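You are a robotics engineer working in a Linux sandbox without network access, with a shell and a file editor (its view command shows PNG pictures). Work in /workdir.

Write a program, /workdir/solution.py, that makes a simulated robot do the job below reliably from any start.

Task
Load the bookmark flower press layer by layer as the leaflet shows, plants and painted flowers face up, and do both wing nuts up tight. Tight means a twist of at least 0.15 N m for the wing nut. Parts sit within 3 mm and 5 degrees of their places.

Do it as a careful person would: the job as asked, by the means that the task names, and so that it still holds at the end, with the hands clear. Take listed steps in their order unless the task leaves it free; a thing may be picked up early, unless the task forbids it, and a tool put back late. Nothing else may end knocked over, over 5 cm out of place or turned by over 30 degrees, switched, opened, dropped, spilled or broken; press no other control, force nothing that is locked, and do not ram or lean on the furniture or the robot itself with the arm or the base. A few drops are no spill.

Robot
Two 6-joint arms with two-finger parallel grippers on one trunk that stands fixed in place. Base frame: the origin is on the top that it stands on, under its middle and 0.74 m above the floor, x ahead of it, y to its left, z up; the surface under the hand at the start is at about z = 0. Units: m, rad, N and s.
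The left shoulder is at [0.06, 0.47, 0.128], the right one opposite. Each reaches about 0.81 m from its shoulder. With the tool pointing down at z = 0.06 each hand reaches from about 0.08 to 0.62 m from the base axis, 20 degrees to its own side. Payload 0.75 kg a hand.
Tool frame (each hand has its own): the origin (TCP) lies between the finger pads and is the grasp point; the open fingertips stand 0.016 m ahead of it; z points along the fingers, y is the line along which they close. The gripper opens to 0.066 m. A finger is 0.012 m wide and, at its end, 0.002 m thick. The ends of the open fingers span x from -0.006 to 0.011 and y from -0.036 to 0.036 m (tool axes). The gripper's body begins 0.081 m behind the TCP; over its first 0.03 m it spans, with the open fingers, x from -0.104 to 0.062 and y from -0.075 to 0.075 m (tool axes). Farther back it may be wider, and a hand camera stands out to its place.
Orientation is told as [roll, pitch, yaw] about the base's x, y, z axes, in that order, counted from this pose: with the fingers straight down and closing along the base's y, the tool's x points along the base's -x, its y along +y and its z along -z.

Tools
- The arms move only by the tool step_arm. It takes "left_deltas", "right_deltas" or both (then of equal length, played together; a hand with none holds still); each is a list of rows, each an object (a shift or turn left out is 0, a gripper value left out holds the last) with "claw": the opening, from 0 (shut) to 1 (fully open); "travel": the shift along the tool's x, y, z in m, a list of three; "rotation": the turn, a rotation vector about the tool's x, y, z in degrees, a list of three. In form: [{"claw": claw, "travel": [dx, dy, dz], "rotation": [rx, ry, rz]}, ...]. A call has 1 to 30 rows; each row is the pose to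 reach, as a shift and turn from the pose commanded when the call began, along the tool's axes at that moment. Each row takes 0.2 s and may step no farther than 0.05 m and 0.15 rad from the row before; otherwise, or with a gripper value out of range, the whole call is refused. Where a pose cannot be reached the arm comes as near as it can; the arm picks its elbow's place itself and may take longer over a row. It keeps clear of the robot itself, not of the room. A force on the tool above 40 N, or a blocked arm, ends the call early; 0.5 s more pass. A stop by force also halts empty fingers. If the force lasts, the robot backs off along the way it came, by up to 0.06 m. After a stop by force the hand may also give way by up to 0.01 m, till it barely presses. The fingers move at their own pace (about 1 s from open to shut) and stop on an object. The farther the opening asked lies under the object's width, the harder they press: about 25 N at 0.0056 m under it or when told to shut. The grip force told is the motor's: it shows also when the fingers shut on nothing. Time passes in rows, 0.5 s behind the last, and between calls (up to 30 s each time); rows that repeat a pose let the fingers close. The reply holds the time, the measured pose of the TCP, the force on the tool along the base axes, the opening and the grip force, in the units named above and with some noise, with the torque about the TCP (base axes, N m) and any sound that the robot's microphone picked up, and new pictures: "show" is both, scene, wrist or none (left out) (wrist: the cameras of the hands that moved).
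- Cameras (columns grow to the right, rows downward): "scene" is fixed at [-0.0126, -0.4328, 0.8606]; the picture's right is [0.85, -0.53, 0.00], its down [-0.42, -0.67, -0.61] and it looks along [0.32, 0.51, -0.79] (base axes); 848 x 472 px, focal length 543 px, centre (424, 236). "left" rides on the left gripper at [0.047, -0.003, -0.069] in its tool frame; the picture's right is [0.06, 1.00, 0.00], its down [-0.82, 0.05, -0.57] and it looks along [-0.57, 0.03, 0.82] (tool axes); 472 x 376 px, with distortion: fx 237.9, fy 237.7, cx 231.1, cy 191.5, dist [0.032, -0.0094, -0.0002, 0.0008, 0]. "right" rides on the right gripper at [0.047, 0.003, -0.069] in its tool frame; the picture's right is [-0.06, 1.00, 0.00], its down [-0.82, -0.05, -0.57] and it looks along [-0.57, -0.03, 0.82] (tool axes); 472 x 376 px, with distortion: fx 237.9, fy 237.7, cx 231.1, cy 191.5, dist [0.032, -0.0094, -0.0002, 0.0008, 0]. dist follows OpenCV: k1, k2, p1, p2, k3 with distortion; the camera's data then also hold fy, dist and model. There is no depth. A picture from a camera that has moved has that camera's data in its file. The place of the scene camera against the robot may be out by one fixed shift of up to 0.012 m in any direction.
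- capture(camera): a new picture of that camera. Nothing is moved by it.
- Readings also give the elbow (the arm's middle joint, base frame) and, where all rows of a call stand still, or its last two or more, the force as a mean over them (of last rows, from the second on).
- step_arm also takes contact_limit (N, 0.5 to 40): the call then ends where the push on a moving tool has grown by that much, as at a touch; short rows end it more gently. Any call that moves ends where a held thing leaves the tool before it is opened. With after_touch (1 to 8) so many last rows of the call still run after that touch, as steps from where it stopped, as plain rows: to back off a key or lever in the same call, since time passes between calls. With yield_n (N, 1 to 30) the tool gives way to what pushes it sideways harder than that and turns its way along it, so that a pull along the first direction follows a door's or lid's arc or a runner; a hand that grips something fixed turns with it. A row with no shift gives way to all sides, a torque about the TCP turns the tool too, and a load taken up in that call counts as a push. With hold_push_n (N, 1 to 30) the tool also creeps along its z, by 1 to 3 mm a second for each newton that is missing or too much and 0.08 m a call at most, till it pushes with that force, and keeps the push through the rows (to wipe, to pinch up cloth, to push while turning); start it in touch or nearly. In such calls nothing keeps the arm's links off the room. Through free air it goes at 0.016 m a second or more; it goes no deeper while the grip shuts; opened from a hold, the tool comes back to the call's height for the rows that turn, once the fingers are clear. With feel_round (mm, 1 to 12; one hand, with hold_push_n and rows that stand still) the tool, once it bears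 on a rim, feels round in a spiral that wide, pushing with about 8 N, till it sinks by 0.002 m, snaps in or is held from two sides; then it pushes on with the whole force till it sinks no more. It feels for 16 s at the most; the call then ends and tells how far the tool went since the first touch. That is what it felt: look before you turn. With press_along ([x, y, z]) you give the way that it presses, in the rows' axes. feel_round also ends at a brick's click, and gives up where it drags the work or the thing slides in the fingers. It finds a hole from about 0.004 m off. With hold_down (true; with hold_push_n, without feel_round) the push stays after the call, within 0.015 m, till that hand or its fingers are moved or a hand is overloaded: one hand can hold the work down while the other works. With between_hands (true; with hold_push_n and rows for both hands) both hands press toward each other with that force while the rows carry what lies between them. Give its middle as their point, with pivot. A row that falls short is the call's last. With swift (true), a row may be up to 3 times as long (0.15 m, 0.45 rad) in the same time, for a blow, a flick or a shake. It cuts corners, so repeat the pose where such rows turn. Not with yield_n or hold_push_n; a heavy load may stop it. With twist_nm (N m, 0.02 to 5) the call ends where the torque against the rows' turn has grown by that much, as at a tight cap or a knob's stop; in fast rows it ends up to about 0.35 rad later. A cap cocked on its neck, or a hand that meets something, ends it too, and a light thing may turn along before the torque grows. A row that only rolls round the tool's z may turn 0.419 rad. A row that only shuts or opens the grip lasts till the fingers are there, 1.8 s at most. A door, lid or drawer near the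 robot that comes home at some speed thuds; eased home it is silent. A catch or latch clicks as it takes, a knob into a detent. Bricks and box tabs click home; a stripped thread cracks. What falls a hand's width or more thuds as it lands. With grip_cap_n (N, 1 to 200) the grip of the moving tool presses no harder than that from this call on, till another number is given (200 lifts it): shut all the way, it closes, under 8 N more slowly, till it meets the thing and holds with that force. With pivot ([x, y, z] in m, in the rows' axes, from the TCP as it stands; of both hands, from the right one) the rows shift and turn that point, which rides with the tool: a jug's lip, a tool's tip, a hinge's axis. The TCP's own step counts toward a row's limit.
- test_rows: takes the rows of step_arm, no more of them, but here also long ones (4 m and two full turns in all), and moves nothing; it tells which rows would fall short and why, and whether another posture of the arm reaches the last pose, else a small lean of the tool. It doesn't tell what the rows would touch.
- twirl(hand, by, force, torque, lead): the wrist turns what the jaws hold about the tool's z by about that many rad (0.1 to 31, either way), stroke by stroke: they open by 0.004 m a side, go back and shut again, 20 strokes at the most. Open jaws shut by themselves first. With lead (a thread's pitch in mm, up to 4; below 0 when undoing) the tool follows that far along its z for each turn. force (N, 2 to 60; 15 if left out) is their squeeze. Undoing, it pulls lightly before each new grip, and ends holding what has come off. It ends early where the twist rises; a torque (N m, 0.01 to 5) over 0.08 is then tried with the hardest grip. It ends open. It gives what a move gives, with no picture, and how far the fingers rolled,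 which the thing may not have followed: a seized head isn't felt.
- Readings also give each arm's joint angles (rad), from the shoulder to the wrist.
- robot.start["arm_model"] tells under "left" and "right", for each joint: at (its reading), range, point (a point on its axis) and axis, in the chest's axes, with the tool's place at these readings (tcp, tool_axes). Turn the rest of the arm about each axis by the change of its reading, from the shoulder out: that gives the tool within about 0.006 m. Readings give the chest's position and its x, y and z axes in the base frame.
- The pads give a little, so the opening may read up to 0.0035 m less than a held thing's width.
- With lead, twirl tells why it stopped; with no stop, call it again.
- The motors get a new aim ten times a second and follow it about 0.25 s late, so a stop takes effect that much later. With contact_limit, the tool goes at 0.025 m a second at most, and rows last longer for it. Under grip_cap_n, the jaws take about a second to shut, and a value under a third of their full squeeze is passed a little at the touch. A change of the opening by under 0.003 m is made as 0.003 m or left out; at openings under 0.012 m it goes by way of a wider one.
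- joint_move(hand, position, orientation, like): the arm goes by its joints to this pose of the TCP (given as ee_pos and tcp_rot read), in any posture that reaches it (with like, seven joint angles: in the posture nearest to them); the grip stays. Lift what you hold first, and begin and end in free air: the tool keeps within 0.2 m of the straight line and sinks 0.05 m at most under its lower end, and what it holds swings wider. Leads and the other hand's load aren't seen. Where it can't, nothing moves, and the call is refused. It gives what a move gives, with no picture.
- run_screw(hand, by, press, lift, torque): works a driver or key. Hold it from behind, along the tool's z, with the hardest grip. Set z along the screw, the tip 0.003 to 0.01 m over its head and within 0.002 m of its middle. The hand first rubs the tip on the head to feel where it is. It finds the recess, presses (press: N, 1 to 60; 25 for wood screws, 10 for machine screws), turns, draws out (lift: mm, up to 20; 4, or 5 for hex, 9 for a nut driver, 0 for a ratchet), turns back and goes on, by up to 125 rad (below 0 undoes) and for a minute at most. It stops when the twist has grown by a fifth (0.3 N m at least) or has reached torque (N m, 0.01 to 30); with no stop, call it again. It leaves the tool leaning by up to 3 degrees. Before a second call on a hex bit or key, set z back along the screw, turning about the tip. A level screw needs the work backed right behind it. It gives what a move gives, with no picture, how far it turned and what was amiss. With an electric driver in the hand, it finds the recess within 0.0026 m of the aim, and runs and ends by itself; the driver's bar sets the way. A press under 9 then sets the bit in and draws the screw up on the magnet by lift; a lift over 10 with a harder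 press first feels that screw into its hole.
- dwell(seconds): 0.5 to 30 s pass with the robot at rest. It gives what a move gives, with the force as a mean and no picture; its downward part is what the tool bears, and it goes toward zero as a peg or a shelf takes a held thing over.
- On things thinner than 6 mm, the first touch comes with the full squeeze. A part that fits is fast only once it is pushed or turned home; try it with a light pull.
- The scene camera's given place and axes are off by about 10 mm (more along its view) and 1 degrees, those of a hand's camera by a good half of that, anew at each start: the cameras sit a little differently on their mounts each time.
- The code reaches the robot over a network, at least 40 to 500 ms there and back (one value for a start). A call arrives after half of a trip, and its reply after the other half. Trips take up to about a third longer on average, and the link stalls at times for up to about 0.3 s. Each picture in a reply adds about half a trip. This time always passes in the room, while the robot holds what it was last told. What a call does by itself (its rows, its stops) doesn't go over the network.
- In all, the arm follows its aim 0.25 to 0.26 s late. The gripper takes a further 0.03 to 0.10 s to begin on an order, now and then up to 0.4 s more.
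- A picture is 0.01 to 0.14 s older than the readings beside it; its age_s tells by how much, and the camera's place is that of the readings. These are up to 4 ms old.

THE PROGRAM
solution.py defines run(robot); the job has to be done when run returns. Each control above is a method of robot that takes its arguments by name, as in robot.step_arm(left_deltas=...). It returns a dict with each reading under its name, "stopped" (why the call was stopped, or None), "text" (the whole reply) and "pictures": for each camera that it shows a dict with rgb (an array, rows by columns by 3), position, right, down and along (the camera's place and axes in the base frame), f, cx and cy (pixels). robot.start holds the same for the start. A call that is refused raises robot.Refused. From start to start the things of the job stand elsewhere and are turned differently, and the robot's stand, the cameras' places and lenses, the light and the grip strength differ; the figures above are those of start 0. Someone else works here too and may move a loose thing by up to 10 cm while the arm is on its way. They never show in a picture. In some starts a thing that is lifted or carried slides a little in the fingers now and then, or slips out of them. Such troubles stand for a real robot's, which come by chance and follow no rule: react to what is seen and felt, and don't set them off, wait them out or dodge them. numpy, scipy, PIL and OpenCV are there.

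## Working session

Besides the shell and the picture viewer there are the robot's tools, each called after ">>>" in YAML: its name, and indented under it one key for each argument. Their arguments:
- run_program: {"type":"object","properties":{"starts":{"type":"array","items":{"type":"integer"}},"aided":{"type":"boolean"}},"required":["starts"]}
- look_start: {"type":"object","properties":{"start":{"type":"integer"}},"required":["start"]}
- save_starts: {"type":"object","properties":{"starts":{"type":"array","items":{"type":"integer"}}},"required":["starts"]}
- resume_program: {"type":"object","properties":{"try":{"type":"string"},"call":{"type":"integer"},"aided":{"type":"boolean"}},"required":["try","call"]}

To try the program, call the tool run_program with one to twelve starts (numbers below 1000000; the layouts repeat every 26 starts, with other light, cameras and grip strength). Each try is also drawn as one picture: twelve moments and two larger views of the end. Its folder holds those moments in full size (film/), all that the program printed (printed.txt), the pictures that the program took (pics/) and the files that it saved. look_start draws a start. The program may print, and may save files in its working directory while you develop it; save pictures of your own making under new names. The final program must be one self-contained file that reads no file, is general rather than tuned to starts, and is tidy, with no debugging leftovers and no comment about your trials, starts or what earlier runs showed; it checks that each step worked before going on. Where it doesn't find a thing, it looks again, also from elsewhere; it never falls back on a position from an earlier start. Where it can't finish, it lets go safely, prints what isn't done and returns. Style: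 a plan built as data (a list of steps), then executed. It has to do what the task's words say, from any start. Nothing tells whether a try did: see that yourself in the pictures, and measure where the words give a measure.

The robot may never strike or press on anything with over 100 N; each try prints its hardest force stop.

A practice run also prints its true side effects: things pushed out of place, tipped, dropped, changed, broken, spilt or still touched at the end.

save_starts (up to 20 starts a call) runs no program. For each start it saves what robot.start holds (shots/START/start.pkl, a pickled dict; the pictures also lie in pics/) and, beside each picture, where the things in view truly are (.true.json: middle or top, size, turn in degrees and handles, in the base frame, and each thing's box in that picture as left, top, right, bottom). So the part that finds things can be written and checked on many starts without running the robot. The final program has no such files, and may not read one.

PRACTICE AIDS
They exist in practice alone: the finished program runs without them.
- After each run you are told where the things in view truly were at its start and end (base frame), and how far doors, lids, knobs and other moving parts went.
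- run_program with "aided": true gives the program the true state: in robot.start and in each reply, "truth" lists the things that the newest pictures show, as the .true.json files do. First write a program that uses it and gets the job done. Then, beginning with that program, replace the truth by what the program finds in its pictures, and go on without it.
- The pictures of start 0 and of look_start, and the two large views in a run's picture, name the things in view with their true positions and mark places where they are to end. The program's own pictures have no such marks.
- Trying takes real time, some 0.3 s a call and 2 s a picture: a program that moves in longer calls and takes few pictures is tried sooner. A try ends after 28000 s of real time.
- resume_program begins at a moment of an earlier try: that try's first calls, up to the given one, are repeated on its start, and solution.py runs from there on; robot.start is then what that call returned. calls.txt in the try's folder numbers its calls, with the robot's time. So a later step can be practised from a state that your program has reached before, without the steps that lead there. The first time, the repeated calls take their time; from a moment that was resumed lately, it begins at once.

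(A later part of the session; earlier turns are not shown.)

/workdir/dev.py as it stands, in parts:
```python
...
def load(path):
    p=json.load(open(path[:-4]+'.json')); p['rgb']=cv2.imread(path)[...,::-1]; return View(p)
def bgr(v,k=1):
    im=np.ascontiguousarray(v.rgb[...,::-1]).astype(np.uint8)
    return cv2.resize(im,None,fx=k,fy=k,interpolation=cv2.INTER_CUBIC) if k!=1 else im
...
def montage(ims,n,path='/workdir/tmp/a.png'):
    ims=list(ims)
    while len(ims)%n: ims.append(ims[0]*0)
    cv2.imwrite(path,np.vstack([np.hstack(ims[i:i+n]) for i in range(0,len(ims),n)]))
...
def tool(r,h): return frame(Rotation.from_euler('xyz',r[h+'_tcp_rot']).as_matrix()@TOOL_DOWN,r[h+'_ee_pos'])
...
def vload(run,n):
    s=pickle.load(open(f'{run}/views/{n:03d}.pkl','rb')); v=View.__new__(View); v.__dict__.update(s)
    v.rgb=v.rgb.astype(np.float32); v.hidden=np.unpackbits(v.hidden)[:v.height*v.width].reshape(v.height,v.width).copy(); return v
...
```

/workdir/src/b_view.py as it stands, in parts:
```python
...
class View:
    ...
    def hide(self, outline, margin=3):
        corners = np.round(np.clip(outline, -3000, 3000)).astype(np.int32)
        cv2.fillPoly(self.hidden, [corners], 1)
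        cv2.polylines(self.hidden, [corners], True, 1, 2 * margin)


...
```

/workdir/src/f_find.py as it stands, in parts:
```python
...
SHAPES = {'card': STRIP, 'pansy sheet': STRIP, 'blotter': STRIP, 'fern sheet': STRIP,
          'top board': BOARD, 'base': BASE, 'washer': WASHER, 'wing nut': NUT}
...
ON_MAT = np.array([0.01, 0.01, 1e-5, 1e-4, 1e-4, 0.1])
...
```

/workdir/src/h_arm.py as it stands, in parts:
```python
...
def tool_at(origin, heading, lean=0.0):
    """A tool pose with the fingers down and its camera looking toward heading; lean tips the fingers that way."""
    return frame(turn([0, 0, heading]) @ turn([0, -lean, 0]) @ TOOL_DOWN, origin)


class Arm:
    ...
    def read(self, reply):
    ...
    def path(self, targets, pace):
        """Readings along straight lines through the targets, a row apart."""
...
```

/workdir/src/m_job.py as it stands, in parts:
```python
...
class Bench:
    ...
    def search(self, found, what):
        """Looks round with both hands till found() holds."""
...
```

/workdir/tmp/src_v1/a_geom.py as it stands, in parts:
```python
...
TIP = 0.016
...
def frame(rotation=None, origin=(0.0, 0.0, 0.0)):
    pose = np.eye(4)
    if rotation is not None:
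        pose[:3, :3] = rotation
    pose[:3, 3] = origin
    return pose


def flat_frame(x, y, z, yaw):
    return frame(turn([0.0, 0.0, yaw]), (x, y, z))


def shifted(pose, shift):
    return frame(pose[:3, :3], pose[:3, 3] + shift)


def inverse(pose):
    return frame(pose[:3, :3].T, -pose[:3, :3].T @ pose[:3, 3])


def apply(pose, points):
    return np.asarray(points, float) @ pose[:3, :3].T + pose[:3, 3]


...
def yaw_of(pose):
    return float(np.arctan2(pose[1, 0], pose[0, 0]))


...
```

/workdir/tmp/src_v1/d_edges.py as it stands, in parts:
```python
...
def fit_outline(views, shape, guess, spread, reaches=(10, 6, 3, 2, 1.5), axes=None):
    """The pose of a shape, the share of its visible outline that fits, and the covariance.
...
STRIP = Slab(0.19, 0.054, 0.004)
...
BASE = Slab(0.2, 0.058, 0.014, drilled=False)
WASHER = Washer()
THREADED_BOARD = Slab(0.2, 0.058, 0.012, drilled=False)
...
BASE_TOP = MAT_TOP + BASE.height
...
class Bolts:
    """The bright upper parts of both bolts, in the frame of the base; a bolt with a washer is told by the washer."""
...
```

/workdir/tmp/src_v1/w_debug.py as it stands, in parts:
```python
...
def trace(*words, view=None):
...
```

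```bash
cd /workdir; cat src/d_edges.py src/e_nut.py
```

```text
# ---------------------------------------------------------------- fitting outlines

def normals_in(view, pose, points, along, outward):
    """Pixels of outline points (pose: the thing in the camera's frame) and the outward normals there."""
    pixels = view.pixels(apply(pose, points))
    tangent = unit(view.pixels(apply(pose, points + 1e-4 * along)) - pixels)
    normals = tangent[:, ::-1] * [1, -1]
    side = ((view.pixels(apply(pose, points + 1e-4 * outward)) - pixels) * normals).sum(1)
    return pixels, normals * np.where(side < 0, -1, 1)[:, None]


def find_edges(image, pixels, normals, reach, inner=None, outer=None):
    """The sharpest edge along each normal, and its steepness.

    In a grey image only rises count. inner(colours) and outer(colours) weigh an edge by what lies next to it.
    """
    offsets = np.arange(-reach - 3.0, reach + 3.01, 0.5)
    profile = sample(image, pixels[:, None] + offsets[None, :, None] * normals[:, None])
    rise = 2 * ndimage.gaussian_filter1d(profile, 1.2, axis=1, order=1)
    if image.ndim == 3:
        rise = np.linalg.norm(rise, axis=2) / np.sqrt(3)
    peaks = (rise[:, 5:-5] >= rise[:, 4:-6]) & (rise[:, 5:-5] >= rise[:, 6:-4])
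    worth = peaks * rise[:, 5:-5] * (1 - 0.5 * (offsets[5:-5] / (reach + 1)) ** 2)
    if inner is not None:
        worth = worth * inner(profile[:, :-10])
    if outer is not None:
        worth = worth * outer(profile[:, 10:])
    rows, best = np.arange(len(worth)), worth.argmax(1) + 5
    before, peak, after = rise[rows, best - 1], rise[rows, best], rise[rows, best + 1]
    between = np.clip((after - before) / np.maximum(2 * (2 * peak - before - after), 1e-6), -0.5, 0.5)
    return pixels + (offsets[best] + 0.5 * between)[:, None] * normals, worth.max(1)


def finger_outline(gap, side):
    """The corners of one finger's outline as its camera sees it, in the tool's frame."""
    corners = np.array([[0.01395, 0.01558, -0.014], [0.0083, 0.001, 0.016], [0.0083, 0.0, 0.016],
                        [-0.0019, 0.0, 0.016], [-0.01593, 0.00393, -0.024]])
    corners[:, 1] = (corners[:, 1] + gap / 2) * side
    return corners


def finger_edges(gap, side):
    corners = finger_outline(gap, side)
    points, along, outward = [], [], []
    for start, count, out in ((0, 14, (1, 0, 0)), (2, 10, (0, -side, 0)), (3, 16, (0, -side, 0))):
        run = corners[start + 1] - corners[start]
        points.append(corners[start] + np.outer(np.linspace(0.15, 0.85, count), run))
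        along.append(np.tile(unit(run), (count, 1)))
        outward.append(np.tile(out, (count, 1)))
    return [np.vstack(part).astype(float) for part in (points, along, outward)]


def hide_fingers(view, mount, gap):
    for side in (-1, 1):
        corners = finger_outline(gap, side)
        top = corners[1] + np.outer(np.linspace(2.4, 0, 8), corners[0] - corners[1])
        bottom = corners[3] + np.outer(np.linspace(0, 2.4, 8), corners[4] - corners[3])
        pixels = view.pixels(apply(inverse(mount), np.vstack([top, corners[2], bottom])))
        view.hide(np.vstack([pixels, [view.centre + [side * 900, 900]]]))


def fit_mount(shots, told):
    """The camera's true frame in the tool's, from (view, finger gap) pairs; its covariance; the share that fits."""
    spread = np.array([0.008, 0.008, 0.012, 0.012, 0.012, 0.012])
    models = [(view, finger_edges(gap, side)) for view, gap in shots for side in (-1, 1)]

    def fitted(mount, found, width):
        def errors(pose):
            return np.concatenate([((view.pixels(apply(inverse(pose), model[0])) - spots) * normals).sum(1)[good]
                                   for (view, model), (spots, normals, good) in zip(models, found)])
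        mount, cover = robust_fit(errors, mount, nudged, POSE_STEPS, width, lambda p: difference(p, told) / spread)
        return mount, cover, errors(mount)

    found = []
    shifts = np.stack(np.meshgrid(np.arange(-70, 71, 2), np.arange(-70, 71, 2)), -1).reshape(-1, 1, 2)
    for view, model in models:
        pixels, normals = normals_in(view, inverse(told), *model)
        light = np.clip(cv2.GaussianBlur(view.rgb.max(2), (0, 0), 1.0), 45, 85)
        score = (sample(light, pixels + shifts + 3 * normals) - sample(light, pixels + shifts - 3 * normals)).sum(1)
        found.append((pixels + shifts[score.argmax()], normals, np.ones(len(pixels), bool)))
    mount, cover, error = fitted(told, found, [50, 20, 8, 4])
    for reach in (6, 4, 2, 2):
        found = []
        for view, model in models:
            pixels, normals = normals_in(view, inverse(mount), *model)
            light = view.rgb.max(2)
            spots, rise = find_edges(np.minimum(light, 95) if reach > 2 else light, pixels, normals, reach)
            found.append((spots, normals, (rise > 6) & view.inside(spots)))
        mount, cover, error = fitted(mount, found, [reach / 4] * 2)
    return mount, cover, float((np.abs(error) < 0.8).sum()) / (40 * len(models))


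def fit_outline(views, shape, guess, spread, reaches=(10, 6, 3, 2, 1.5), axes=None):
    """The pose of a shape, the share of its visible outline that fits, and the covariance.

    spread says how far the guess may be out, along and about the given axes (the mat's, if left out).
    """
    basis = np.kron(np.eye(2), np.eye(3) if axes is None else axes[:3, :3])
    pose, cover, error, shown = guess, np.diag(np.square(spread)), np.zeros(0), 0
    for reach in reaches:
        found = [shape.find(view, pose, reach) for view in views]
        weights = np.concatenate([part[3] for part in found])
        shown = len(weights)
        if np.count_nonzero(weights) < 10:
            return pose, 0.0, cover

        def errors(state):
            return weights * np.concatenate([((view.project(apply(state, points)) - spots) * normals).sum(1)
                                             for view, (points, spots, normals, _) in zip(views, found)])
        pose, cover = robust_fit(errors, pose, nudged, POSE_STEPS, [reach / 3, reach / 4],
                                 lambda p: difference(p, guess) @ basis / spread)
        error = errors(pose)[weights > 0] / np.sqrt(weights[weights > 0])
    return pose, float((np.abs(error) < 0.8).sum()) / max(shown, 30), cover


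def circle(count):
    """Unit vectors round the z axis, and the directions along the circle at them."""
    angle = np.linspace(0, 2 * np.pi, count, endpoint=False)
    ring = np.stack([np.cos(angle), np.sin(angle), 0 * angle], 1)
    return ring, np.cross([0, 0, 1.0], ring)


NO_EDGES = (np.zeros((0, 3)), np.zeros((0, 2)), np.zeros((0, 2)), np.zeros(0))


class Flat:
    """A flat part with holes. Its frame: the middle of the top face, x along it, z up."""

    half, height, holes = np.zeros(2), 0.0, np.zeros((1, 3))

    def corners(self):
        return np.array([[x * self.half[0], y * self.half[1], z] for z in (0, -self.height)
                         for x, y in ((-1, -1), (1, -1), (1, 1), (-1, 1))])

    @property
    def box(self):
        return np.r_[-self.half, -self.height], np.r_[self.half, 0.0]

    def mouths(self):
        """Where the bolts go in."""
        return self.holes - [0, 0, self.height]

    def rim(self, eye, points, along, outward):
        """Edge points with their weights; a wall that shows too narrow to be told apart counts by its middle."""
        sight = eye - points
        depth = np.linalg.norm(np.cross(sight, along), axis=1) * np.linalg.norm(sight, axis=1)
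        wall = self.height * (sight * outward).sum(1) / depth
        narrow = (wall > 0) & (wall < 0.008)
        return points - np.outer(narrow, [0, 0, self.height / 2]), along, outward, np.where(wall < 0.001, 1.0, 0.4)

    def hide(self, view, pose, margin=3):
        corners = self.corners()
        points = apply(pose, (corners[:, None, None] + (corners[:, None] - corners[:, None, None])
                              * np.linspace(0, 1, 7)[:, None]).reshape(-1, 3))
        points = points[apply(inverse(view.pose), points)[:, 2] > 0.015]
        if len(points) > 2:
            view.hide(cv2.convexHull(view.project(points).astype(np.float32))[:, 0], margin)

    def find(self, view, pose, reach):
        """The outline points that show, where their edges are found, the normals, and weights (0: no edge)."""
        seen = inverse(view.pose) @ pose
        face = view.pixels(apply(seen, self.face()))
        points, along, outward, weight = self.edges(inverse(seen)[:3, 3])
        pixels, normals = normals_in(view, seen, points, along, outward)
        shown = view.clear(pixels + 2 * normals) & view.clear(pixels - 2 * normals)
        shown &= apply(seen, points)[:, 2] > 0.02
        if view.clear(face).sum() < 12 or shown.sum() < 12:
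            return NO_EDGES
        colour = np.median(sample(view.rgb, face[view.clear(face)]), 0)

        def like_top(colours):
            tint = np.linalg.norm(unit(colours + 10) - unit(colour + 10), axis=-1)
            shade = np.minimum(colours.sum(-1) / (colour.sum() + 1), 0.85) / 0.85
            return np.exp(-(tint / 0.12) ** 2) * shade ** 3

        spots, rise = find_edges(view.rgb, pixels[shown], normals[shown], reach, like_top)
        return points[shown], spots, normals[shown], weight[shown] * np.clip(rise / 12, 0, 1) * (rise > 3)


class Slab(Flat):
    """A board or a sheet."""

    def __init__(self, length, width, height, drilled=True):
        self.half = np.array([length, width]) / 2
        self.height = height
        self.holes = np.array([[-HOLE_SPAN / 2, 0, 0], [HOLE_SPAN / 2, 0, 0]])
        self.drilled = drilled

    def face(self):
        x, y = np.meshgrid(np.linspace(-0.92, 0.92, 60), np.linspace(-0.85, 0.85, 15))
        return np.stack([x.ravel() * self.half[0], y.ravel() * self.half[1], 0 * x.ravel()], 1)

    def edges(self, eye):
        """Outline points seen from eye: places, directions along and outward, and how sharply each is defined."""
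        parts = []
        for axis, count in ((0, 16), (1, 44)):
            for sign in (-1, 1):
                along, outward = np.eye(3)[1 - axis], sign * np.eye(3)[axis]
                points = np.outer(np.linspace(-1, 1, count) * (self.half[1 - axis] - 0.004), along)
                points += outward * self.half[axis]
                parts.append(self.rim(eye, points, np.tile(along, (count, 1)), np.tile(outward, (count, 1))))
        ring, along = circle(20)
        for hole in self.holes if self.drilled else ():
            parts.append((hole + HOLE_RADIUS * ring, along, -ring, np.ones(20)))
        return [np.concatenate(part) for part in zip(*parts)]


class Washer(Flat):
    half, height, bore = np.array([0.01, 0.01]), 0.002, 0.0035

    def __init__(self, drilled=True):
        self.drilled = drilled

    def face(self):
        return np.vstack([radius * circle(24)[0] for radius in (0.0055, 0.008)])

    def edges(self, eye):
        ring, along = circle(48)
        parts = [self.rim(eye, self.half[0] * ring, along, ring)]
        if self.drilled:
            parts.append((self.bore * ring[::2], along[::2], -ring[::2], np.ones(24)))
        return [np.concatenate(part) for part in zip(*parts)]


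HOLE_SPAN = 0.166
HOLE_RADIUS = 0.0038
STRIP = Slab(0.19, 0.054, 0.004)
BOARD = Slab(0.2, 0.058, 0.012)
BASE = Slab(0.2, 0.058, 0.014, drilled=False)
WASHER = Washer()
THREADED_BOARD = Slab(0.2, 0.058, 0.012, drilled=False)
THREADED_WASHER = Washer(drilled=False)
BASE_TOP = MAT_TOP + BASE.height
BOLT_TOP = 0.068


def greyness(rgb):
    return np.exp(-((rgb.max(-1) - rgb.min(-1)) / (rgb.max(-1) + 10) / 0.2) ** 2)


class Bolts:
    """The bright upper parts of both bolts, in the frame of the base; a bolt with a washer is told by the washer."""

    RADIUS, TIP_RADIUS, CHAMFER, BRIGHT_FROM = 0.003, 0.0021, 0.0009, 0.044

    def __init__(self, stack_top, washers=()):
        self.washers = {end: [end * HOLE_SPAN / 2, 0, stack_top + WASHER.height - BASE_TOP] for end in washers}
        self.heights = np.arange(BOLT_TOP - 0.0015, max(stack_top + 0.002, self.BRIGHT_FROM), -0.0012) - BASE_TOP
        self.tips = BASE.holes + [0, 0, BOLT_TOP - BASE_TOP]

    def shafts(self):
        return BASE.holes[:, None] + np.outer(self.heights, [0, 0, 1.0])

    def find(self, view, pose, reach):
        seen = inverse(view.pose) @ pose
        eye, parts = inverse(seen)[:3, 3], [NO_EDGES]
        ring, along = circle(24)
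        for place in self.washers.values():
            points, spots, normals, weights = THREADED_WASHER.find(view, pose @ frame(None, place), reach)
            parts.append((points + place, spots, normals, 0.5 * weights))
        for end, tip, shaft in zip((-1, 1), self.tips, self.shafts()):
            depth = apply(seen, tip)[2]
            if depth < 0.03 or end in self.washers:
                continue
            radius = view.focal[0] * self.RADIUS / depth
            side = unit(np.cross([0, 0, 1.0], eye - tip))
            outward = np.repeat([side, -side], len(shaft), 0)
            lines = [(np.vstack([shaft, shaft]) + self.RADIUS * outward, np.tile([0, 0, 1.0], (len(outward), 1)),
                      outward, view.rgb, greyness, min(reach, radius))]
            if radius > 3.5:
                away = ring @ (tip - eye) / (eye - tip)[2]
                far = away > 0.3 * away.max()
                crest = np.where(away[:, None] > 1, self.TIP_RADIUS * ring, self.RADIUS * ring - [0, 0, self.CHAMFER])
                lines.append((tip + crest[far], along[far], ring[far], view.rgb, greyness, min(reach, 0.5 * radius)))
                lines.append((tip + self.TIP_RADIUS * ring[~far], along[~far], ring[~far], -view.rgb.min(2), None,
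                              min(reach, 0.3 * radius)))
            for points, run, out, image, inner, span in lines:
                pixels, normals = normals_in(view, seen, points, run, out)
                shown = view.clear(pixels + 2 * normals) & view.clear(pixels - 2 * normals)
                if shown.any():
                    spots, rise = find_edges(image, pixels[shown], normals[shown], np.ceil(2 * span) / 2, inner)
                    parts.append((points[shown], spots, normals[shown], np.clip(rise / 12, 0, 1) * (rise > 3)))
        return [np.concatenate(part) for part in zip(*parts)]


def brassiness(rgb):
    return (rgb[..., 0] - rgb[..., 2]) / (rgb[..., 0] + rgb[..., 2] + 20.0)


def like_nut(rgb):
    """From 0 to 1: how like brass a colour is, be it in the light or dark and greenish where it mirrors the room."""
    red, green = rgb[..., 0] - rgb[..., 2], rgb[..., 1] - rgb[..., 2]
    deep = np.clip(10 * green / (rgb[..., 1] + rgb[..., 2] + 12) - 0.9, 0, 1)
    return deep * np.clip((green - 0.58 * red) / (0.1 * np.abs(red) + 1), 0.15, 1)


class WingNut:
    """A hub with two wings. Its frame: the middle of the hub's underside, x along the wings, z up the bore."""

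    HUB = np.array([(6.4, 0.0), (6.75, 0.4), (6.75, 7.2), (6.4, 7.6)]) / 1000
    WING = np.array([(5.4, 2.0), (10.95, 2.95), (16.35, 8.9), (16.3, 14.7), (13.1, 16.55), (8.8, 13.75), (5.4, 7.85)]) / 1000
    THICKNESS = 0.003
    MIDDLE = np.array([0.0, 0.0, 0.008])
    GRIP_HEIGHT = 0.0118
    half, height, holes = np.array([0.00675, 0.01635]), 0.0166, np.zeros((1, 3))

    def __init__(self):
        wing = np.array([(x, side * self.THICKNESS / 2, z) for x, z in self.WING for side in (-1, 1)])
        self.pieces = [np.vstack([circle(20)[0] * radius + [0, 0, z] for radius, z in self.HUB]), wing, wing * [-1, 1, 1]]
        self.points = np.vstack(self.pieces)
        self.box = self.points.min(0), self.points.max(0)
        self.turns = Rotation.random(3000, random_state=0).as_matrix()
        self.widths = np.array([((self.points - self.MIDDLE) @ way.T @ circle(24)[0].T).max(0) for way in self.turns])

    def mouths(self):
        return self.holes

    def guesses(self, view, blob, z, count):
        """Poses at this height in which the nut would be as wide in all directions as a blob of pixels."""
        middle = view.on_level(blob.mean(0), z)
        sight = middle - view.pose[:3, 3]
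        across = unit(np.cross(view.pose[:3, 1], sight))
        axes = np.c_[across, np.cross(unit(sight), across), unit(sight)]
        rays = view.rays(blob) @ view.pose[:3, :3].T @ axes
        ring = circle(24)[0]
        errors = (rays / rays[:, 2:] @ ring.T).max(0) * np.linalg.norm(sight) - self.widths
        shifts = errors @ ring / 12
        errors -= shifts @ ring.T + 0.7 * errors.mean(1, keepdims=True)
        misses, poses = errors.std(1), []
        while len(poses) < count and misses.min() < 0.0015:
            best = misses.argmin()
            poses.append(frame(axes @ self.turns[best], middle + axes @ shifts[best]) @ frame(None, -self.MIDDLE))
            alike = (self.turns * self.turns[best]).sum(1)
            misses[(np.abs(alike[:, 0]) > 0.9) & (alike[:, 2] > 0.9)] = np.inf
        return poses

    def outlines(self, view, pose):
        """For each convex piece the corners of its outline: as points of the nut, and as pixels."""
        seen = inverse(view.pose) @ pose
        for piece in self.pieces:
            pixels = view.pixels(apply(seen, piece))
            order = cv2.convexHull(pixels.astype(np.float32), returnPoints=False)[:, 0]
            yield piece[order], pixels[order]

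    def hide(self, view, pose, margin=3):
        for _, pixels in self.outlines(view, pose):
            view.hide(pixels, margin)

    def mask(self, view, pose):
        inside = np.zeros_like(view.hidden)
        for _, pixels in self.outlines(view, pose):
            cv2.fillPoly(inside, [np.round(np.clip(pixels, -3000, 3000)).astype(np.int32)], 1)
        return inside

    def slide(self, view, poses, reach):
        """The pose, slid level by up to reach pixels, in which the nut best covers what looks like brass."""
        brass = np.float32(like_nut(cv2.GaussianBlur(view.rgb, (0, 0), 1.0)) * (view.hidden == 0))
        brass = np.pad(brass, reach)
        best = (-np.inf, poses[0])
        for pose in poses:
            inside = self.mask(view, pose)
            around = cv2.dilate(inside, np.ones((11, 11), np.uint8))
            if inside.sum() > 20:
                x, y, width, height = cv2.boundingRect(around)
                pattern = np.float32(inside / inside.sum() - (around - inside) / (around - inside).sum())
                scores = cv2.matchTemplate(brass[y:y + height + 2 * reach, x:x + width + 2 * reach],
                                           pattern[y:y + height, x:x + width], cv2.TM_CCORR)
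                shift = np.array(np.unravel_index(scores.argmax(), scores.shape))[::-1] - reach
                middle = apply(pose, self.MIDDLE)
                if scores.max() > best[0]:
                    best = scores.max(), shifted(pose, view.on_level(view.project(middle) + shift, middle[2]) - middle)
        return best[1]

    def find(self, view, pose, reach):
        if apply(inverse(view.pose) @ pose, self.points)[:, 2].min() < 0.02:
            return NO_EDGES
        pieces = []
        for corners, pixels in self.outlines(view, pose):
            runs = np.roll(pixels, -1, 0) - pixels
            marks = np.r_[0, np.cumsum(np.linalg.norm(runs, axis=1))]
            steps = np.linspace(0, marks[-1], 40, endpoint=False) + marks[-1] / 80
            points = np.stack([np.interp(steps, marks, np.r_[column, column[0]]) for column in corners.T], 1)
            normals = unit(runs[:, ::-1] * [1, -1])
            pieces.append((points, normals[np.searchsorted(marks, steps) - 1], normals, (normals * pixels).sum(1)))
        points, normals = (np.vstack([piece[k] for piece in pieces]) for k in (0, 1))
        pixels = view.project(apply(pose, points))
        shown = view.clear(pixels + 2 * normals) & view.clear(pixels - 2 * normals)
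        for _, _, sides, levels in pieces:
            shown &= ((pixels + 1.5 * normals) @ sides.T - levels).max(1) > 0.7
        if shown.sum() < 12:
            return NO_EDGES
        spots, rise = find_edges(view.rgb, pixels[shown], normals[shown], reach,
                                 lambda colours: 0.05 + like_nut(colours), lambda colours: 1.1 - like_nut(colours))
        return points[shown], spots, normals[shown], np.clip(rise / 8, 0, 1) * (rise > 2)


NUT = WingNut()
```

```bash
cd /workdir; cat dev.py v.py fake.py tr.py ed.py; ls runs | tail -30; ls exp
```

```text
import glob,pickle,json,os
for f in sorted(glob.glob('/workdir/src/[a-w]_*.py')): exec(compile(open(f).read(),f,'exec'))
np.set_printoptions(precision=4,suppress=True,linewidth=170)
def load(path):
    p=json.load(open(path[:-4]+'.json')); p['rgb']=cv2.imread(path)[...,::-1]; return View(p)
def bgr(v,k=1):
    im=np.ascontiguousarray(v.rgb[...,::-1]).astype(np.uint8)
    return cv2.resize(im,None,fx=k,fy=k,interpolation=cv2.INTER_CUBIC) if k!=1 else im
def dots(im,pts,col=(0,0,255),k=1,r=0):
    for p in np.reshape(pts,(-1,2)):
        if np.abs(p).max()<5000: cv2.circle(im,tuple(np.round((p+.5)*k-.5).astype(int)),r,col,-1)
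    return im
def montage(ims,n,path='/workdir/tmp/a.png'):
    ims=list(ims)
    while len(ims)%n: ims.append(ims[0]*0)
    cv2.imwrite(path,np.vstack([np.hstack(ims[i:i+n]) for i in range(0,len(ims),n)]))
def rectify(v,z,x0,x1,y0,y1,res):
    X,Y=np.meshgrid(np.arange(x1,x0,-res),np.arange(y1,y0,-res),indexing='ij')
    px=v.project(np.stack([X,Y,X*0+z],-1)).astype(np.float32)
    return cv2.remap(bgr(v),px[...,0],px[...,1],cv2.INTER_CUBIC)
SPREAD=np.array([.02,.02,.02,.08,.08,.08])
def tool(r,h): return frame(Rotation.from_euler('xyz',r[h+'_tcp_rot']).as_matrix()@TOOL_DOWN,r[h+'_ee_pos'])
MATY={0:.035,20:.035,14:.085,19:.085,22:.085}
def matpose(s): return flat_frame(.375,MATY.get(s%26,-.015),0,0)
NOM=[(STRIP,flat_frame(x,y,.021,np.pi/2)) for x in(-.1,-.005,.09) for y in(-.255,.255)]+[(BASE,flat_frame(-.015,0,.022,np.pi/2)),(BOARD,flat_frame(.095,0,.02,np.pi/2))]
DEBUG['offline']=True
def vload(run,n):
    s=pickle.load(open(f'{run}/views/{n:03d}.pkl','rb')); v=View.__new__(View); v.__dict__.update(s)
    v.rgb=v.rgb.astype(np.float32); v.hidden=np.unpackbits(v.hidden)[:v.height*v.width].reshape(v.height,v.width).copy(); return v
def lastrun(s=None): return sorted(glob.glob('/workdir/runs/*_start%s'%('*' if s is None else s)))[-1]
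def allviews():
    out=[]
    for s in pickle.load(open('/workdir/tmp/V.pkl','rb')):
        v=View.__new__(View); v.__dict__.update(s); v.rgb=v.rgb.astype(np.float32); out.append(v)
    return out
def show(run,ns,k=1.3,n=3):
    ims=[]
    for i in ns:
        im=bgr(vload(run,i),k); cv2.putText(im,str(i),(5,20),0,.7,(0,0,255),2); ims.append(im)
    montage(ims,n)
def crop(v,p,k=4,size=400,poses=(),label=None):
    M=np.array([[k,0,size/2-k*p[0]],[0,k,size/2-k*p[1]]])
    im=cv2.warpAffine(bgr(v),M,(size,size),flags=cv2.INTER_CUBIC)
    for pose,col in zip(poses,((0,0,255),(0,255,0),(255,0,255))):
        for _,px in NUT.outlines(v,pose):
            cv2.polylines(im,[np.round((px*k+M[:,2])*16).astype(np.int32)],True,col,1,cv2.LINE_AA,4)
    if label is not None: cv2.putText(im,str(label),(5,20),0,.7,(0,0,255),2)
    return im
def tips(run,ns,k=3,size=480,n=4,z=.012):
    run=glob.glob('/workdir/runs/'+run+'*')[0]
    montage([crop(v,v.project(apply(v.tool,[0,0,z])),k,size,label=i) for i in ns for v in [vload(run,i)]],n)
import sys
from dev import *
run=glob.glob('/workdir/runs/'+sys.argv[1]+'*')[0]; ns=[int(a) for a in sys.argv[2:]]
show(run,ns,1.3 if len(ns)>4 else 1.8,3 if len(ns)>4 else min(2,len(ns)))
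from dev import *
class FakeRobot:
    class Refused(Exception): pass
    def __init__(self,s): self.start=pickle.load(open('/workdir/shots/%d/start.pkl'%s,'rb'))
def fake(s,cls=None):
    job=(cls or Fastener)(FakeRobot(s))
    for arm in job.arms: arm.place=inverse(matpose(s))
    job.press=flat_frame(-.015,0,BASE_TOP,np.pi/2)
    return job
import sys,re,glob
run=sys.argv[1]; n=int(sys.argv[2]); pat=sys.argv[3] if len(sys.argv)>3 else ''
for d in sorted(glob.glob('/workdir/runs/'+run)):
    L=[l.rstrip() for l in open(d+'/trace.txt')]
    out=[];last=''
    for l in L:
        m=re.search(r' (v\d+) look',l)
        if m: last=m.group(1); continue
        if 'TRUTH' in l or 'NOTE' in l or 'STATE' in l: continue
        out.append(re.sub(r' +',' ',l)[:150]+(' <'+last if last else '')); last=''
    for i,l in enumerate(out):
        if 'TROUBLE' in l and pat in l:
            print('##',d.split('/')[-1]); print('\n'.join(out[max(0,i-n):i+1]))
def sub(path, old, new, count=1):
    s=open(path).read()
    assert s.count(old)>=1, (path, old)
    assert count!=1 or s.count(old)==1, (path, old, s.count(old))
    open(path,'w').write(s.replace(old,new))
017_start3
018_start3
019_start0
019_start19
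019_start5
019_start9
020_start1
020_start10
020_start12
020_start14
020_start17
020_start2
020_start20
020_start21
020_start5
020_start6
020_start7
020_start8
021_start1
021_start10
021_start12
021_start14
021_start15
021_start17
021_start2
021_start20
021_start21
021_start24
021_start3
021_start4
e10.py
e11.py
e12.py
e13.py
e14.py
e2.py
e3.py
e4.py
e5.py
e6.py
e7.py
e8.py
e9.py
```

```bash
cd /workdir; for d in runs/021_*; do echo $d; grep -h " press \[" $d/trace.txt | awk '{print $0}' | sed -E 's/.*\] ([0-9.]+) \[.*\] ([-0-9.]+) ([0-9.]+) \[.*/\1 \3/' | awk '{printf "%s/%s ", $1,$2} END {print ""}'; done
```

```text
runs/021_start1
0.91/0.69 0.88/0.94 0.74/0.66 0.88/0.79 0.75/0.81 0.54/0.73 0.82/0.68 0.76/0.73 0.79/0.85 0.94/0.79 0.88/0.87 0.90/0.78 0.79/0.86 0.89/0.67 0.92/0.70 0.96/1.00 0.89/0.92 0.98/1.00 0.89/1.00 0.96/0.91 0.73/0.88 1.00/1.00 1.00/1.00 1.00/1.00 0.90/0.85 1.00/0.00 0.91/0.00 0.96/0.00 
runs/021_start10
0.83/0.64 0.60/0.82 0.71/0.78 0.78/0.50 0.84/0.75 0.71/0.83 0.92/0.79 0.83/0.84 0.88/0.64 0.62/0.91 0.68/0.90 0.94/0.88 0.86/0.88 0.82/0.89 0.70/0.89 0.91/0.94 0.91/0.56 0.91/0.76 0.86/0.69 0.82/0.35 0.87/0.57 0.82/0.58 1.00/0.95 1.00/0.74 1.00/0.77 1.00/0.82 1.00/0.82 1.00/0.80 1.00/0.85 
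runs/021_start12
0.88/0.65 0.60/0.83 0.76/0.62 0.84/0.77 0.79/0.77 0.88/0.76 0.79/0.73 0.73/0.75 0.81/0.88 0.94/0.89 0.89/0.91 0.79/0.88 0.81/0.84 0.92/0.76 0.88/0.77 0.90/0.98 1.00/0.94 1.00/1.00 1.00/1.00 0.92/1.00 0.95/0.93 0.73/1.00 1.00/1.00 1.00/1.00 1.00/0.88 0.97/0.00 0.89/0.00 0.95/0.00 
runs/021_start14
0.84/0.67 0.73/0.77 0.75/0.72 0.82/0.81 0.72/0.84 0.80/0.90 0.83/0.82 0.77/0.82 0.71/0.81 0.83/0.66 0.74/0.79 0.87/0.84 0.85/0.78 0.92/0.82 0.90/0.64 1.00/0.98 0.94/0.81 0.92/1.00 0.95/1.00 0.94/0.97 0.85/0.98 1.00/1.00 1.00/1.00 1.00/1.00 0.96/0.78 0.99/0.00 0.86/0.00 0.96/0.00 
runs/021_start15
0.94/0.71 0.78/0.71 0.79/0.65 0.81/0.70 0.74/0.77 0.82/0.67 0.70/0.77 0.77/0.69 0.70/0.86 0.91/0.90 0.74/0.86 0.82/0.88 0.77/0.33 0.88/0.50 0.74/0.85 0.89/0.68 0.85/0.53 0.96/1.00 0.95/1.00 0.86/0.98 0.98/1.00 0.96/0.94 0.94/0.96 1.00/1.00 1.00/1.00 0.90/0.76 0.92/0.00 0.82/0.00 0.97/0.00 0.88/0.00 0.96/0.00 
runs/021_start17
0.91/0.51 0.62/0.79 0.77/0.67 0.91/0.85 0.86/0.81 0.88/0.97 0.87/0.80 0.76/0.91 0.86/0.79 0.84/0.77 0.87/0.81 0.89/0.76 0.88/0.77 0.79/0.88 0.92/0.69 0.91/0.62 0.88/1.00 0.96/0.89 1.00/1.00 0.89/1.00 0.96/1.00 0.98/0.98 1.00/1.00 1.00/1.00 1.00/1.00 0.91/0.81 1.00/0.00 0.88/0.00 0.97/0.00 
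runs/021_start2
0.90/0.70 0.59/0.76 0.77/0.48 0.85/0.82 0.72/0.89 0.86/0.73 0.83/0.74 0.89/0.69 0.83/0.85 0.91/0.87 0.88/0.87 0.71/0.86 0.74/0.94 0.91/0.71 0.89/0.67 1.00/1.00 1.00/0.81 0.96/0.98 0.98/1.00 0.96/0.92 0.98/0.98 1.00/1.00 0.97/0.85 0.90/0.00 0.92/0.00 1.00/0.00 
runs/021_start20
0.88/0.70 0.68/0.78 0.71/0.68 0.89/0.79 0.78/0.79 0.72/0.78 0.87/0.74 0.80/0.83 0.87/0.73 0.82/0.88 0.96/0.91 0.87/0.85 0.74/0.73 0.74/0.82 0.93/0.86 0.91/0.50 0.98/1.00 0.98/0.88 0.98/1.00 1.00/0.99 0.98/1.00 1.00/1.00 0.98/1.00 1.00/1.00 0.95/0.93 0.98/0.98 1.00/1.00 0.96/0.80 0.96/0.00 0.90/0.00 0.96/0.00 
runs/021_start21
0.92/0.68 0.57/0.77 0.81/0.70 0.93/0.81 0.82/0.78 0.88/0.79 0.77/0.82 0.89/0.85 0.79/0.84 0.89/0.90 0.89/0.84 0.89/0.84 0.77/0.89 0.96/0.69 0.92/0.61 1.00/1.00 1.00/0.87 0.96/1.00 1.00/1.00 0.95/0.89 1.00/0.00 1.00/1.00 0.97/0.88 0.94/0.00 0.91/0.00 0.99/0.00 
runs/021_start24
0.91/0.56 0.51/0.70 0.67/0.67 0.80/0.68 0.69/0.80 0.82/0.65 0.76/0.77 0.75/0.49 0.78/0.72 0.79/0.41 0.71/0.29 0.82/0.81 0.75/0.73 0.75/0.30 0.78/0.73 0.73/0.50 0.79/0.70 0.75/0.69 0.72/0.69 0.97/0.77 0.78/0.76 0.88/0.68 0.92/0.73 0.96/1.00 0.97/0.76 0.98/1.00 0.98/1.00 0.94/0.88 0.97/0.94 0.95/1.00 0.94/1.00 1.00/1.00 0.93/0.94 1.00/0.00 0.92/0.00 0.97/0.00 
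runs/021_start3
0.89/0.65 0.88/0.78 0.80/0.61 0.93/0.85 0.82/0.83 0.88/0.79 0.82/0.80 0.87/0.70 0.69/0.90 0.93/0.79 0.79/0.90 0.89/0.88 0.80/0.91 0.88/0.82 0.89/0.87 0.92/0.94 0.91/0.94 0.94/1.00 0.88/1.00 0.96/0.86 0.97/0.00 1.00/1.00 0.98/0.65 1.00/0.00 0.90/0.00 0.95/0.00 
runs/021_start4
0.94/0.58 0.67/0.75 0.78/0.52 0.89/0.86 0.76/0.83 0.84/0.73 0.86/0.82 0.83/0.85 0.80/0.81 0.88/0.85 0.84/0.74 0.84/0.79 0.52/0.84 0.95/0.79 0.90/0.56 1.00/1.00 0.98/0.97 0.96/1.00 1.00/0.97 0.86/1.00 0.95/0.91 0.98/0.98 1.00/0.94 1.00/1.00 0.96/0.91 0.95/0.00 0.88/0.00 1.00/0.00 
```

```bash
cd /workdir; sed -n 1,60p runs/021_start24/trace.txt | cut -c1-220; grep -n "STEP" runs/021_start24/trace.txt
```

```text
c2 t0 v1 look left n 829 surprise [-0.176  0.146  0.046 -0.802 -0.131  0.018] odd 0 tool [-132.9  284.7  216.8]
c2 t0 noted [('card', [-100.0, 255.0, 21.0]), ('blotter', [90.0, 255.0, 21.0]), ('fern sheet', [-5.0, 255.0, 21.0])]
c4 t0 v2 look right n 1058 surprise [-0.3  0.  -0.5 -0.1 -2.1 -0.1] odd 0 tool [-133.4 -249.7  212.1]
c4 t0 noted [('card', [90.0, -255.0, 21.0]), ('blotter', [-100.0, -256.0, 21.0]), ('pansy sheet', [-5.0, -255.0, 21.0]), ('washer', [-115.0, -25.0, 19.0])]
c4 t0 === STEP ('lay', 'card', 0)
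c6 t15 v3 look left n 2023 surprise [-1.2 -0.8  0.9 -2.   3.   0.5] odd 1 tool [-42.4 129.4 170.7]
c6 t15 noted [('washer', [-115.0, -25.0, 19.0]), ('washer', [-115.0, 25.0, 19.0])]
c7 t20 v4 look left n 1384 surprise [-0.2  0.5  0.  -0.1 -0.3 -1.7] odd 2 tool [-99.  313.9 111.5]
c7 t20 noted [('card', [-100.0, 255.0, 21.0]), ('fern sheet', [-5.0, 255.0, 21.0])]
c8 t22 v5 look left n 1178 surprise [ 0.  -0.1  0.2  1.   1.3  0.2] odd 2 tool [-100.4  313.9   50.8]
c8 t22 grasp card left [-100.   255.1   21. ] -89.99660993056479 held [-59.   0.   7.] cost 0.00
c8 t22 settle 0 worst 0.72
c10 t25 settle 1 worst 0.81
c11 t27 gripped 0.0535 off [-0.6  0.4 -0.3  3.7  7.9 -2.2]
c12 t29 v6 look left n 643 surprise [-0.085 -0.117 -0.226  0.809 -0.693  0.298] odd 2 tool [-101.2  314.6   55.3]
c12 t29 held [ -0.5   0.1  -0.3  -3.6  -3.  -12.2] 0.92
c13 t33 v7 look left n 887 surprise [-0.   0.2  0.  -1.3 -0.1  0.5] odd 1 tool [-76.   61.8  94.9]
c13 t33 held [ 0.2 -0.1  0.1 -1.4  1.5  0.8] 0.88
c13 t33 press [-15.1  -0. ] 0.91 [-15.2   0.1] 90.11 0.56 [0.1 0.1 1.3]
c15 t35 v8 look left n 1099 surprise [ 0.1   -0.055 -0.254 -0.04  -0.702 -0.252] odd 1 tool [-15.8  58.2  85.8]
c15 t35 held [-0.13   0.048 -0.075  0.686  0.534 -0.858] 0.87
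c19 t40 settle 4 worst 0.53
c20 t0 v9 look left n 1107 surprise [ 0.2  0.1  0.1  0.   1.2 -1. ] odd 3 tool [-14.8  59.7  81.9]
c20 t0 held [-0.1  0.1 -0.1  8.5 -2.5  0.2] 0.91
c22 t0 v10 look left n 1132 surprise [-0.2 -0.  -0.   0.8  0.1  1. ] odd 2 tool [-14.9  60.8  74.7]
c22 t0 held [ 0.1  0.1  0.   5.8 -0.7  0. ] 0.85
c22 t0 entry [ 0.5  1.  -3.7  0.2  1.  -5.4] pitch 0.01 [-2.2  3.3  2.5]
c23 t43 lower [ 0.2  0.8 20.6  0.1  6.8  2.2] [  9.8 -15.   -0.5]
c24 t45 lower [-0.1 -0.3  9.7 -1.7  0.7  4.2] [ 0.3 -1.3  4.9]
c25 t46 lower [-0.359  0.364 -0.282 -0.69   0.389 -0.006] [-1.8  0.4  5.2]
c27 t50 v11 look left n 1718 surprise [ 0.248 -0.321  0.061 -0.135 -0.12   0.556] odd 4 tool [-16.3  61.6 103.7]
c27 t50 in place? [-0.6  0.1  0.  -1.1  0.1  0. ] 0.49 ('card', np.False_)
c27 t50 press [-15.9   0.2] 0.51 [-15.3   0.3] 90.09 0.70 [0.1 0.2 1.2]
c27 t50    TRUTH corrugated card [0.359, -0.015, 0.025] -90.0 0 
c27 t50    TRUTH corrugated card [0.465, -0.27, 0.019] -90.0 0 
c27 t50    TRUTH press base [0.36, -0.015, 0.038] -90.0 0 
c27 t50 STATE 1 saved at call 27
c27 t50 === STEP ('lay', 'pansy sheet', 0)
c29 t58 v12 look right n 1478 surprise [ 2.   1.1 -0.2 -1.3 -1.2 -0.9] odd 2 tool [  -4.4 -313.2  106.6]
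c29 t58 noted [('card', [90.0, -255.0, 21.0]), ('top board', [95.0, -0.0, 20.0]), ('blotter', [-100.0, -255.0, 21.0]), ('pansy sheet', [-5.0, -255.0, 21.0])]
c30 t60 v13 look right n 1291 surprise [ 0.2 -0.3  0.3  0.4 -1.2 -0.1] odd 2 tool [  -4.3 -315.8   52.7]
c30 t60 grasp pansy sheet right [  -5.1 -254.9   21. ] 90.00027598742527 held [-59.   0.   7.] cost 0.00
c31 t62 settle 1 worst 0.52
c34 t65 settle 2 worst 0.77
c35 t68 gripped 0.0535 off [-0.7 -0.  -0.5 -2.1 -2.9 -4.4]
c36 t69 v14 look right n 892 surprise [-0.239  0.151 -0.024 -0.332  0.167  0.216] odd 2 tool [  -7.  -313.1   51.8]
c36 t69 held [-0.2  0.1 -0.  -1.7 -3.   7.7] 0.95
c37 t73 v15 look right n 865 surprise [ 1.3 -0.3 -0.1  0.8  0.4 -1.8] odd 2 tool [-77.9 -60.5  95.4]
c37 t73 held [ 0.   0.   0.  -0.8 -1.7 -0.2] 0.84
c37 t73 press [-15.1   0.5] 0.67 [-15.3  -0.1] 89.86 0.67 [0.1 0.1 1.2]
c39 t76 v16 look right n 1216 surprise [-0.072 -0.179 -0.127  0.142  0.383  0.851] odd 2 tool [-17.  -58.1  85.3]
c39 t76 held [-0.04  -0.035 -0.089  0.706  0.777  0.331] 0.91
c43 t80 settle 4 worst 0.91
c44 t0 v17 look right n 1214 surprise [ 0.017  0.062 -0.016  0.211  0.299  0.298] odd 0 tool [-15.  -59.1  82.8]
c44 t0 held [ 0.014 -0.005  0.019 -0.611  0.279 -0.153] 0.90
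c46 t0 v18 look right n 1268 surprise [ 0.01   0.041 -0.024 -0.275  0.252  0.214] odd 0 tool [-15.4 -59.6  74.9]
c46 t0 held [ 0.008 -0.006 -0.011 -0.049 -0.32   0.267] 0.92
c46 t0 entry [ 0.2 -0.4 -3.4 -0.6 -0.5 -5.9] pitch 0.01 [-5.3 -6.9  0. ]
c47 t83 lower [ 0.5  0.5 19.4  1.9  3.4 -2. ] [12.  13.6  0.1]
c48 t85 lower [ 0.5  0.5 10.6  0.1  3.6 -1.2] [1.6 1.2 4. ]
5:c4 t0 === STEP ('lay', 'card', 0)
38:c27 t50 === STEP ('lay', 'pansy sheet', 0)
68:c51 t90 === STEP ('lay', 'blotter', 0)
99:c81 t132 === STEP ('lay', 'card', 0)
168:c137 t234 === STEP ('lay', 'fern sheet', 0)
321:c235 t461 === STEP ('lay', 'blotter', 0)
351:c259 t496 === STEP ('lay', 'top board', 0)
393:c309 t564 === STEP ('lay', 'washer', -1)
422:c331 t597 === STEP ('lay', 'washer', 1)
451:c357 t634 === STEP ('fasten', 'wing nut', -1)
582:c459 t0 === STEP ('fasten', 'wing nut', 1)
898:c685 t0 === STEP ('fasten', 'wing nut', -1)
```

```bash
cd /workdir; cat > exp/e15.py <<'EOF'
import sys,re
sys.path.insert(0,'/workdir')
from dev import *
cases=[]
num=lambda s:[float(x) for x in re.findall(r'-?\d+\.?\d*(?:e-?\d+)?',s)]
for d in sorted(glob.glob('/workdir/runs/021_*')):
    L=open(d+'/trace.txt').read().split('\n')
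    stack=[];washers=set();kind=None;last=None;prev=flat_frame(-.015,0,BASE_TOP,np.pi/2)
    for i,l in enumerate(L):
        m=re.search(r"STEP \('(\w+)', '([\w ]+)', (-?\d)",l)
        if m:
            if kind=='washer': washers=washers|{end}
            elif kind and kind!='wing nut': stack=stack+[kind]
            kind,end=m.group(2),int(m.group(3))
        m=re.search(r' v(\d+) look (\w+)',l)
        if m: last=int(m.group(1)); hand=m.group(2)
        m=re.search(r' press \[(.*?)\] (\S+) \[(.*?)\] (\S+) (\S+)',l)
        if m and kind!='wing nut':
            got=flat_frame(*np.array(num(m.group(3)))/1e3,BASE_TOP,np.radians(float(m.group(4))))
            if ' held ' in L[i-1]:
                cases.append(dict(run=d,v=last,hand=hand,kind=kind,end=end,stack=stack,washers=washers,prev=prev,got=got,share=float(m.group(5))))
            elif cases and 'after' not in cases[-1] and cases[-1]['run']==d: cases[-1]['after']=got
            if float(m.group(5))>=0.4: prev=got
pickle.dump(cases,open('/workdir/tmp/presscases.pkl','wb'))
print(len(cases))
EOF
python exp/e15.py
cat > exp/e16.py <<'EOF'
import sys,re
sys.path.insert(0,'/workdir')
from dev import *
from multiprocessing import Pool
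cases=pickle.load(open('/workdir/tmp/presscases.pkl','rb'))
def prep(c):
    v=vload(c['run'],c['v']); shape=SHAPES[c['kind']]; top=BASE_TOP+sum(SHAPES[k].height for k in c['stack'])
    side=1 if c['hand']=='left' else -1
    if shape is WASHER:
        pose=frame(None,apply(v.tool,[0.003,0,0.011]))
    else:
        held=inverse(tool_at((-(0.062 if shape is STRIP else 0.045),0,-0.009),0,0)@frame(None,(-0.003,0,-TIP)))
        pose=v.tool@held
    shape.hide(v,pose,5)
    return v,top
def one(c):
    v,top=prep(c)
    shape=THREADED_BOARD if c['washers'] else SHAPES[c['stack'][-1] if c['stack'] else 'base']
    known=shifted(c['prev'],[0,0,top-BASE_TOP])
    t,ts,_=fit_outline([v],shape,known,ON_MAT*[0.5,0.5,1,1,1,0.4],(8,4,2))
    guess=flat_frame(*t[:2,3],BASE_TOP,yaw_of(t)); B=Bolts(top,c['washers']); sp=ON_MAT*[0.12,0.12,1,1,1,0.12]
    fits=[fit_outline([v],B,guess,sp,(3,2,1.5,1.5))[:2],fit_outline([v],B,c['prev'],sp,(3,2,1.5,1.5))[:2],fit_outline([v],B,guess,sp,(7,5,3,2,1.5,1.5))[:2]]
    seeds=[fit_outline([v],B,shifted(guess,[x,y,0]),sp,(3,2,1.5,1.5))[:2] for x,y in ((.0012,0),(-.0012,0),(0,.0012),(0,-.0012))]
    fits.append(max(fits+seeds,key=lambda f:f[1]))
    ref=c.get('after',c['prev'])
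    def err(p):
        e=(apply(p,BASE.holes)-apply(fits[-1][0],BASE.holes))[:,:2]*1e3
        return np.linalg.norm(e if c['kind']!='washer' else e[[(c['end']+1)//2]],axis=1).max()
    return '%s v%d %s was %.2f | '%(c['run'][-8:],c['v'],c['kind'][:6],c['share'])+' '.join('%.2f(%.1f)'%(s,err(p)) for p,s in fits)+' ref %.1f'%err(ref), [err(p) for p,s in fits]
if __name__=='__main__':
    with Pool(os.cpu_count()) as P: R=P.map(one,cases)
    for r,e in R:
        if max(e)>0.5: print(r)
    E=np.array([e for r,e in R]); print((E>0.5).sum(0),len(E))
EOF
nproc; time python exp/e16.py
```

```text
116
2
1_start1 v31 card was 0.68 | 0.68(1.2) 0.81(0.0) 0.81(0.0) 0.81(0.0) ref 0.6
1_start1 v64 washer was 0.70 | 0.00(0.0) 0.00(0.8) 0.00(0.0) 0.00(0.0) ref 1.4
1_start1 v72 washer was 0.92 | 0.00(1.2) 0.77(0.0) 0.00(1.2) 0.77(0.0) ref 0.1
_start10 v23 pansy  was 0.50 | 0.52(1.9) 0.61(0.0) 0.62(0.0) 0.62(0.0) ref 0.7
_start12 v63 washer was 0.77 | 0.00(0.0) 0.00(0.6) 0.00(0.0) 0.00(0.0) ref 0.9
_start15 v55 top bo was 0.33 | 0.00(1.3) 0.57(0.0) 0.57(0.5) 0.57(0.0) ref 1.3
_start15 v68 washer was 0.53 | 0.53(4.2) 0.47(4.3) 0.43(4.2) 0.62(0.0) ref 3.8
_start21 v71 washer was 0.87 | 0.00(0.0) 0.00(0.6) 0.00(0.0) 0.00(0.0) ref 1.5
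_start24 v39 card was 0.49 | 0.49(2.0) 0.76(0.0) 0.75(0.0) 0.76(0.0) ref 0.4
_start24 v47 fern s was 0.41 | 0.42(0.9) 0.77(0.0) 0.77(0.0) 0.77(0.0) ref 0.6
_start24 v51 fern s was 0.29 | 0.35(2.1) 0.75(0.0) 0.73(0.0) 0.75(0.0) ref 0.7
_start24 v66 fern s was 0.30 | 0.29(2.2) 0.77(0.0) 0.76(0.0) 0.77(0.0) ref 0.6
_start24 v74 fern s was 0.50 | 0.50(0.5) 0.74(0.0) 0.73(0.0) 0.74(0.0) ref 1.1
_start24 v91 top bo was 0.77 | 0.80(1.0) 0.80(0.4) 0.80(1.0) 0.83(0.0) ref 0.7
_start24 v103 washer was 0.73 | 0.00(0.0) 0.00(0.8) 0.00(0.0) 0.00(0.0) ref 0.4
_start24 v111 washer was 0.76 | 0.00(0.0) 0.00(0.5) 0.00(0.0) 0.00(0.0) ref 0.5
1_start4 v15 pansy  was 0.52 | 0.52(1.7) 0.81(0.0) 0.80(0.0) 0.81(0.0) ref 0.9
1_start4 v68 washer was 0.56 | 0.00(1.7) 0.00(2.4) 0.00(1.7) 0.37(0.0) ref 2.6
1_start4 v76 washer was 0.97 | 0.00(3.2) 0.00(3.7) 0.00(3.2) 0.57(0.0) ref 3.8
[14  8  6  0] 116
real	0m40.942s
user	1m16.420s
sys	0m0.172s
```

```bash
cd /workdir; grep -n "washer', -1" -A22 runs/021_start10/trace.txt | cut -c1-170 | grep -v TRUTH; python - <<'EOF'
from dev import *
ims=[]
for r,n in (('021_start4',68),('021_start4',76),('021_start15',68),('021_start15',55),('021_start1',64),('021_start21',71)):
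    im=bgr(vload('runs/'+r,n),1.3); cv2.putText(im,r[4:]+' %d'%n,(5,20),0,.7,(0,0,255),2); ims.append(im)
montage(ims,3)
EOF
```

```text
268:c221 t357 === STEP ('lay', 'washer', -1)
269-c222 t362 v72 look right n 1869 surprise [-0.1 -0.1 -0.3  1.2  0.7  1.5] odd 1 tool [-114.3  -23.6  111. ]
270-c222 t362 noted [('washer', [-115.0, 25.0, 19.0]), ('washer', [-115.0, -25.0, 19.0])]
271-c223 t364 v73 look right n 1324 surprise [-0.157  0.073  0.027 -0.616  0.23  -0.046] odd 1 tool [-112.2  -22.4   54.2]
272-c223 t364 grasp washer right [-115.2  -25.    19. ] 0.0024534810779783737 held [ 3.  0. 11.] cost 0.00
273-c224 t365 settle 1 worst 0.58
274-c228 t369 settle 3 worst 0.75
275-c229 t371 gripped 0.019 off [ 0.2  0.9  0.5 15.  -1.2 -1.1]
276-c230 t372 v74 look right n 1292 surprise [-0.   0.1  0.1 -0.8 -0.5 -1.3] odd 3 tool [-112.2  -24.8   53. ]
277-c230 t372 held [-0.   1.1  0.1  1.  19.4 -0. ] 0.96
278-c231 t376 v75 look right n 1911 surprise [-0.   0.  -0.1  0.5  0.9  1. ] odd 1 tool [-11.9 -81.6 121.6]
279-c231 t376 held [  0.1  -0.1   0.6  -0.3 -53.3   0.1] 0.80
280-c231 t376 press [-15.9   2.2] 0.91 [-15.9   2.2] 90.07 0.56 [0.8 0.2 9.3]
281-c233 t379 v76 look right n 1890 surprise [ 0.3 -0.1 -0.1 -0.6  0.2 -1.5] odd 3 tool [-13.3 -77.5  91.4]
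282-c233 t379 held [-0.2 -0.   0.2 -0.7 17.7  0.1] 0.92
283-c236 t382 settle 3 worst 0.98
284-c237 t0 v77 look right n 1807 surprise [-0.112 -0.053  0.22   0.09   0.237 -0.71 ] odd 2 tool [-13.2 -77.4  86.6]
285-c237 t0 held [ 0.   0.2 -0.1  6.7 12.7  0. ] 0.98
286-c240 t387 NOTE step_arm stopped in row 5 (right hand): the held thing left the tool; the commanded pose is now the measured one ['stopped in row 5 (right hand): the h
287-c240 t387 TROUBLE the right arm stopped: stopped in row 5 (right hand): the held thing left the tool; the commanded pose is now the measured one
```

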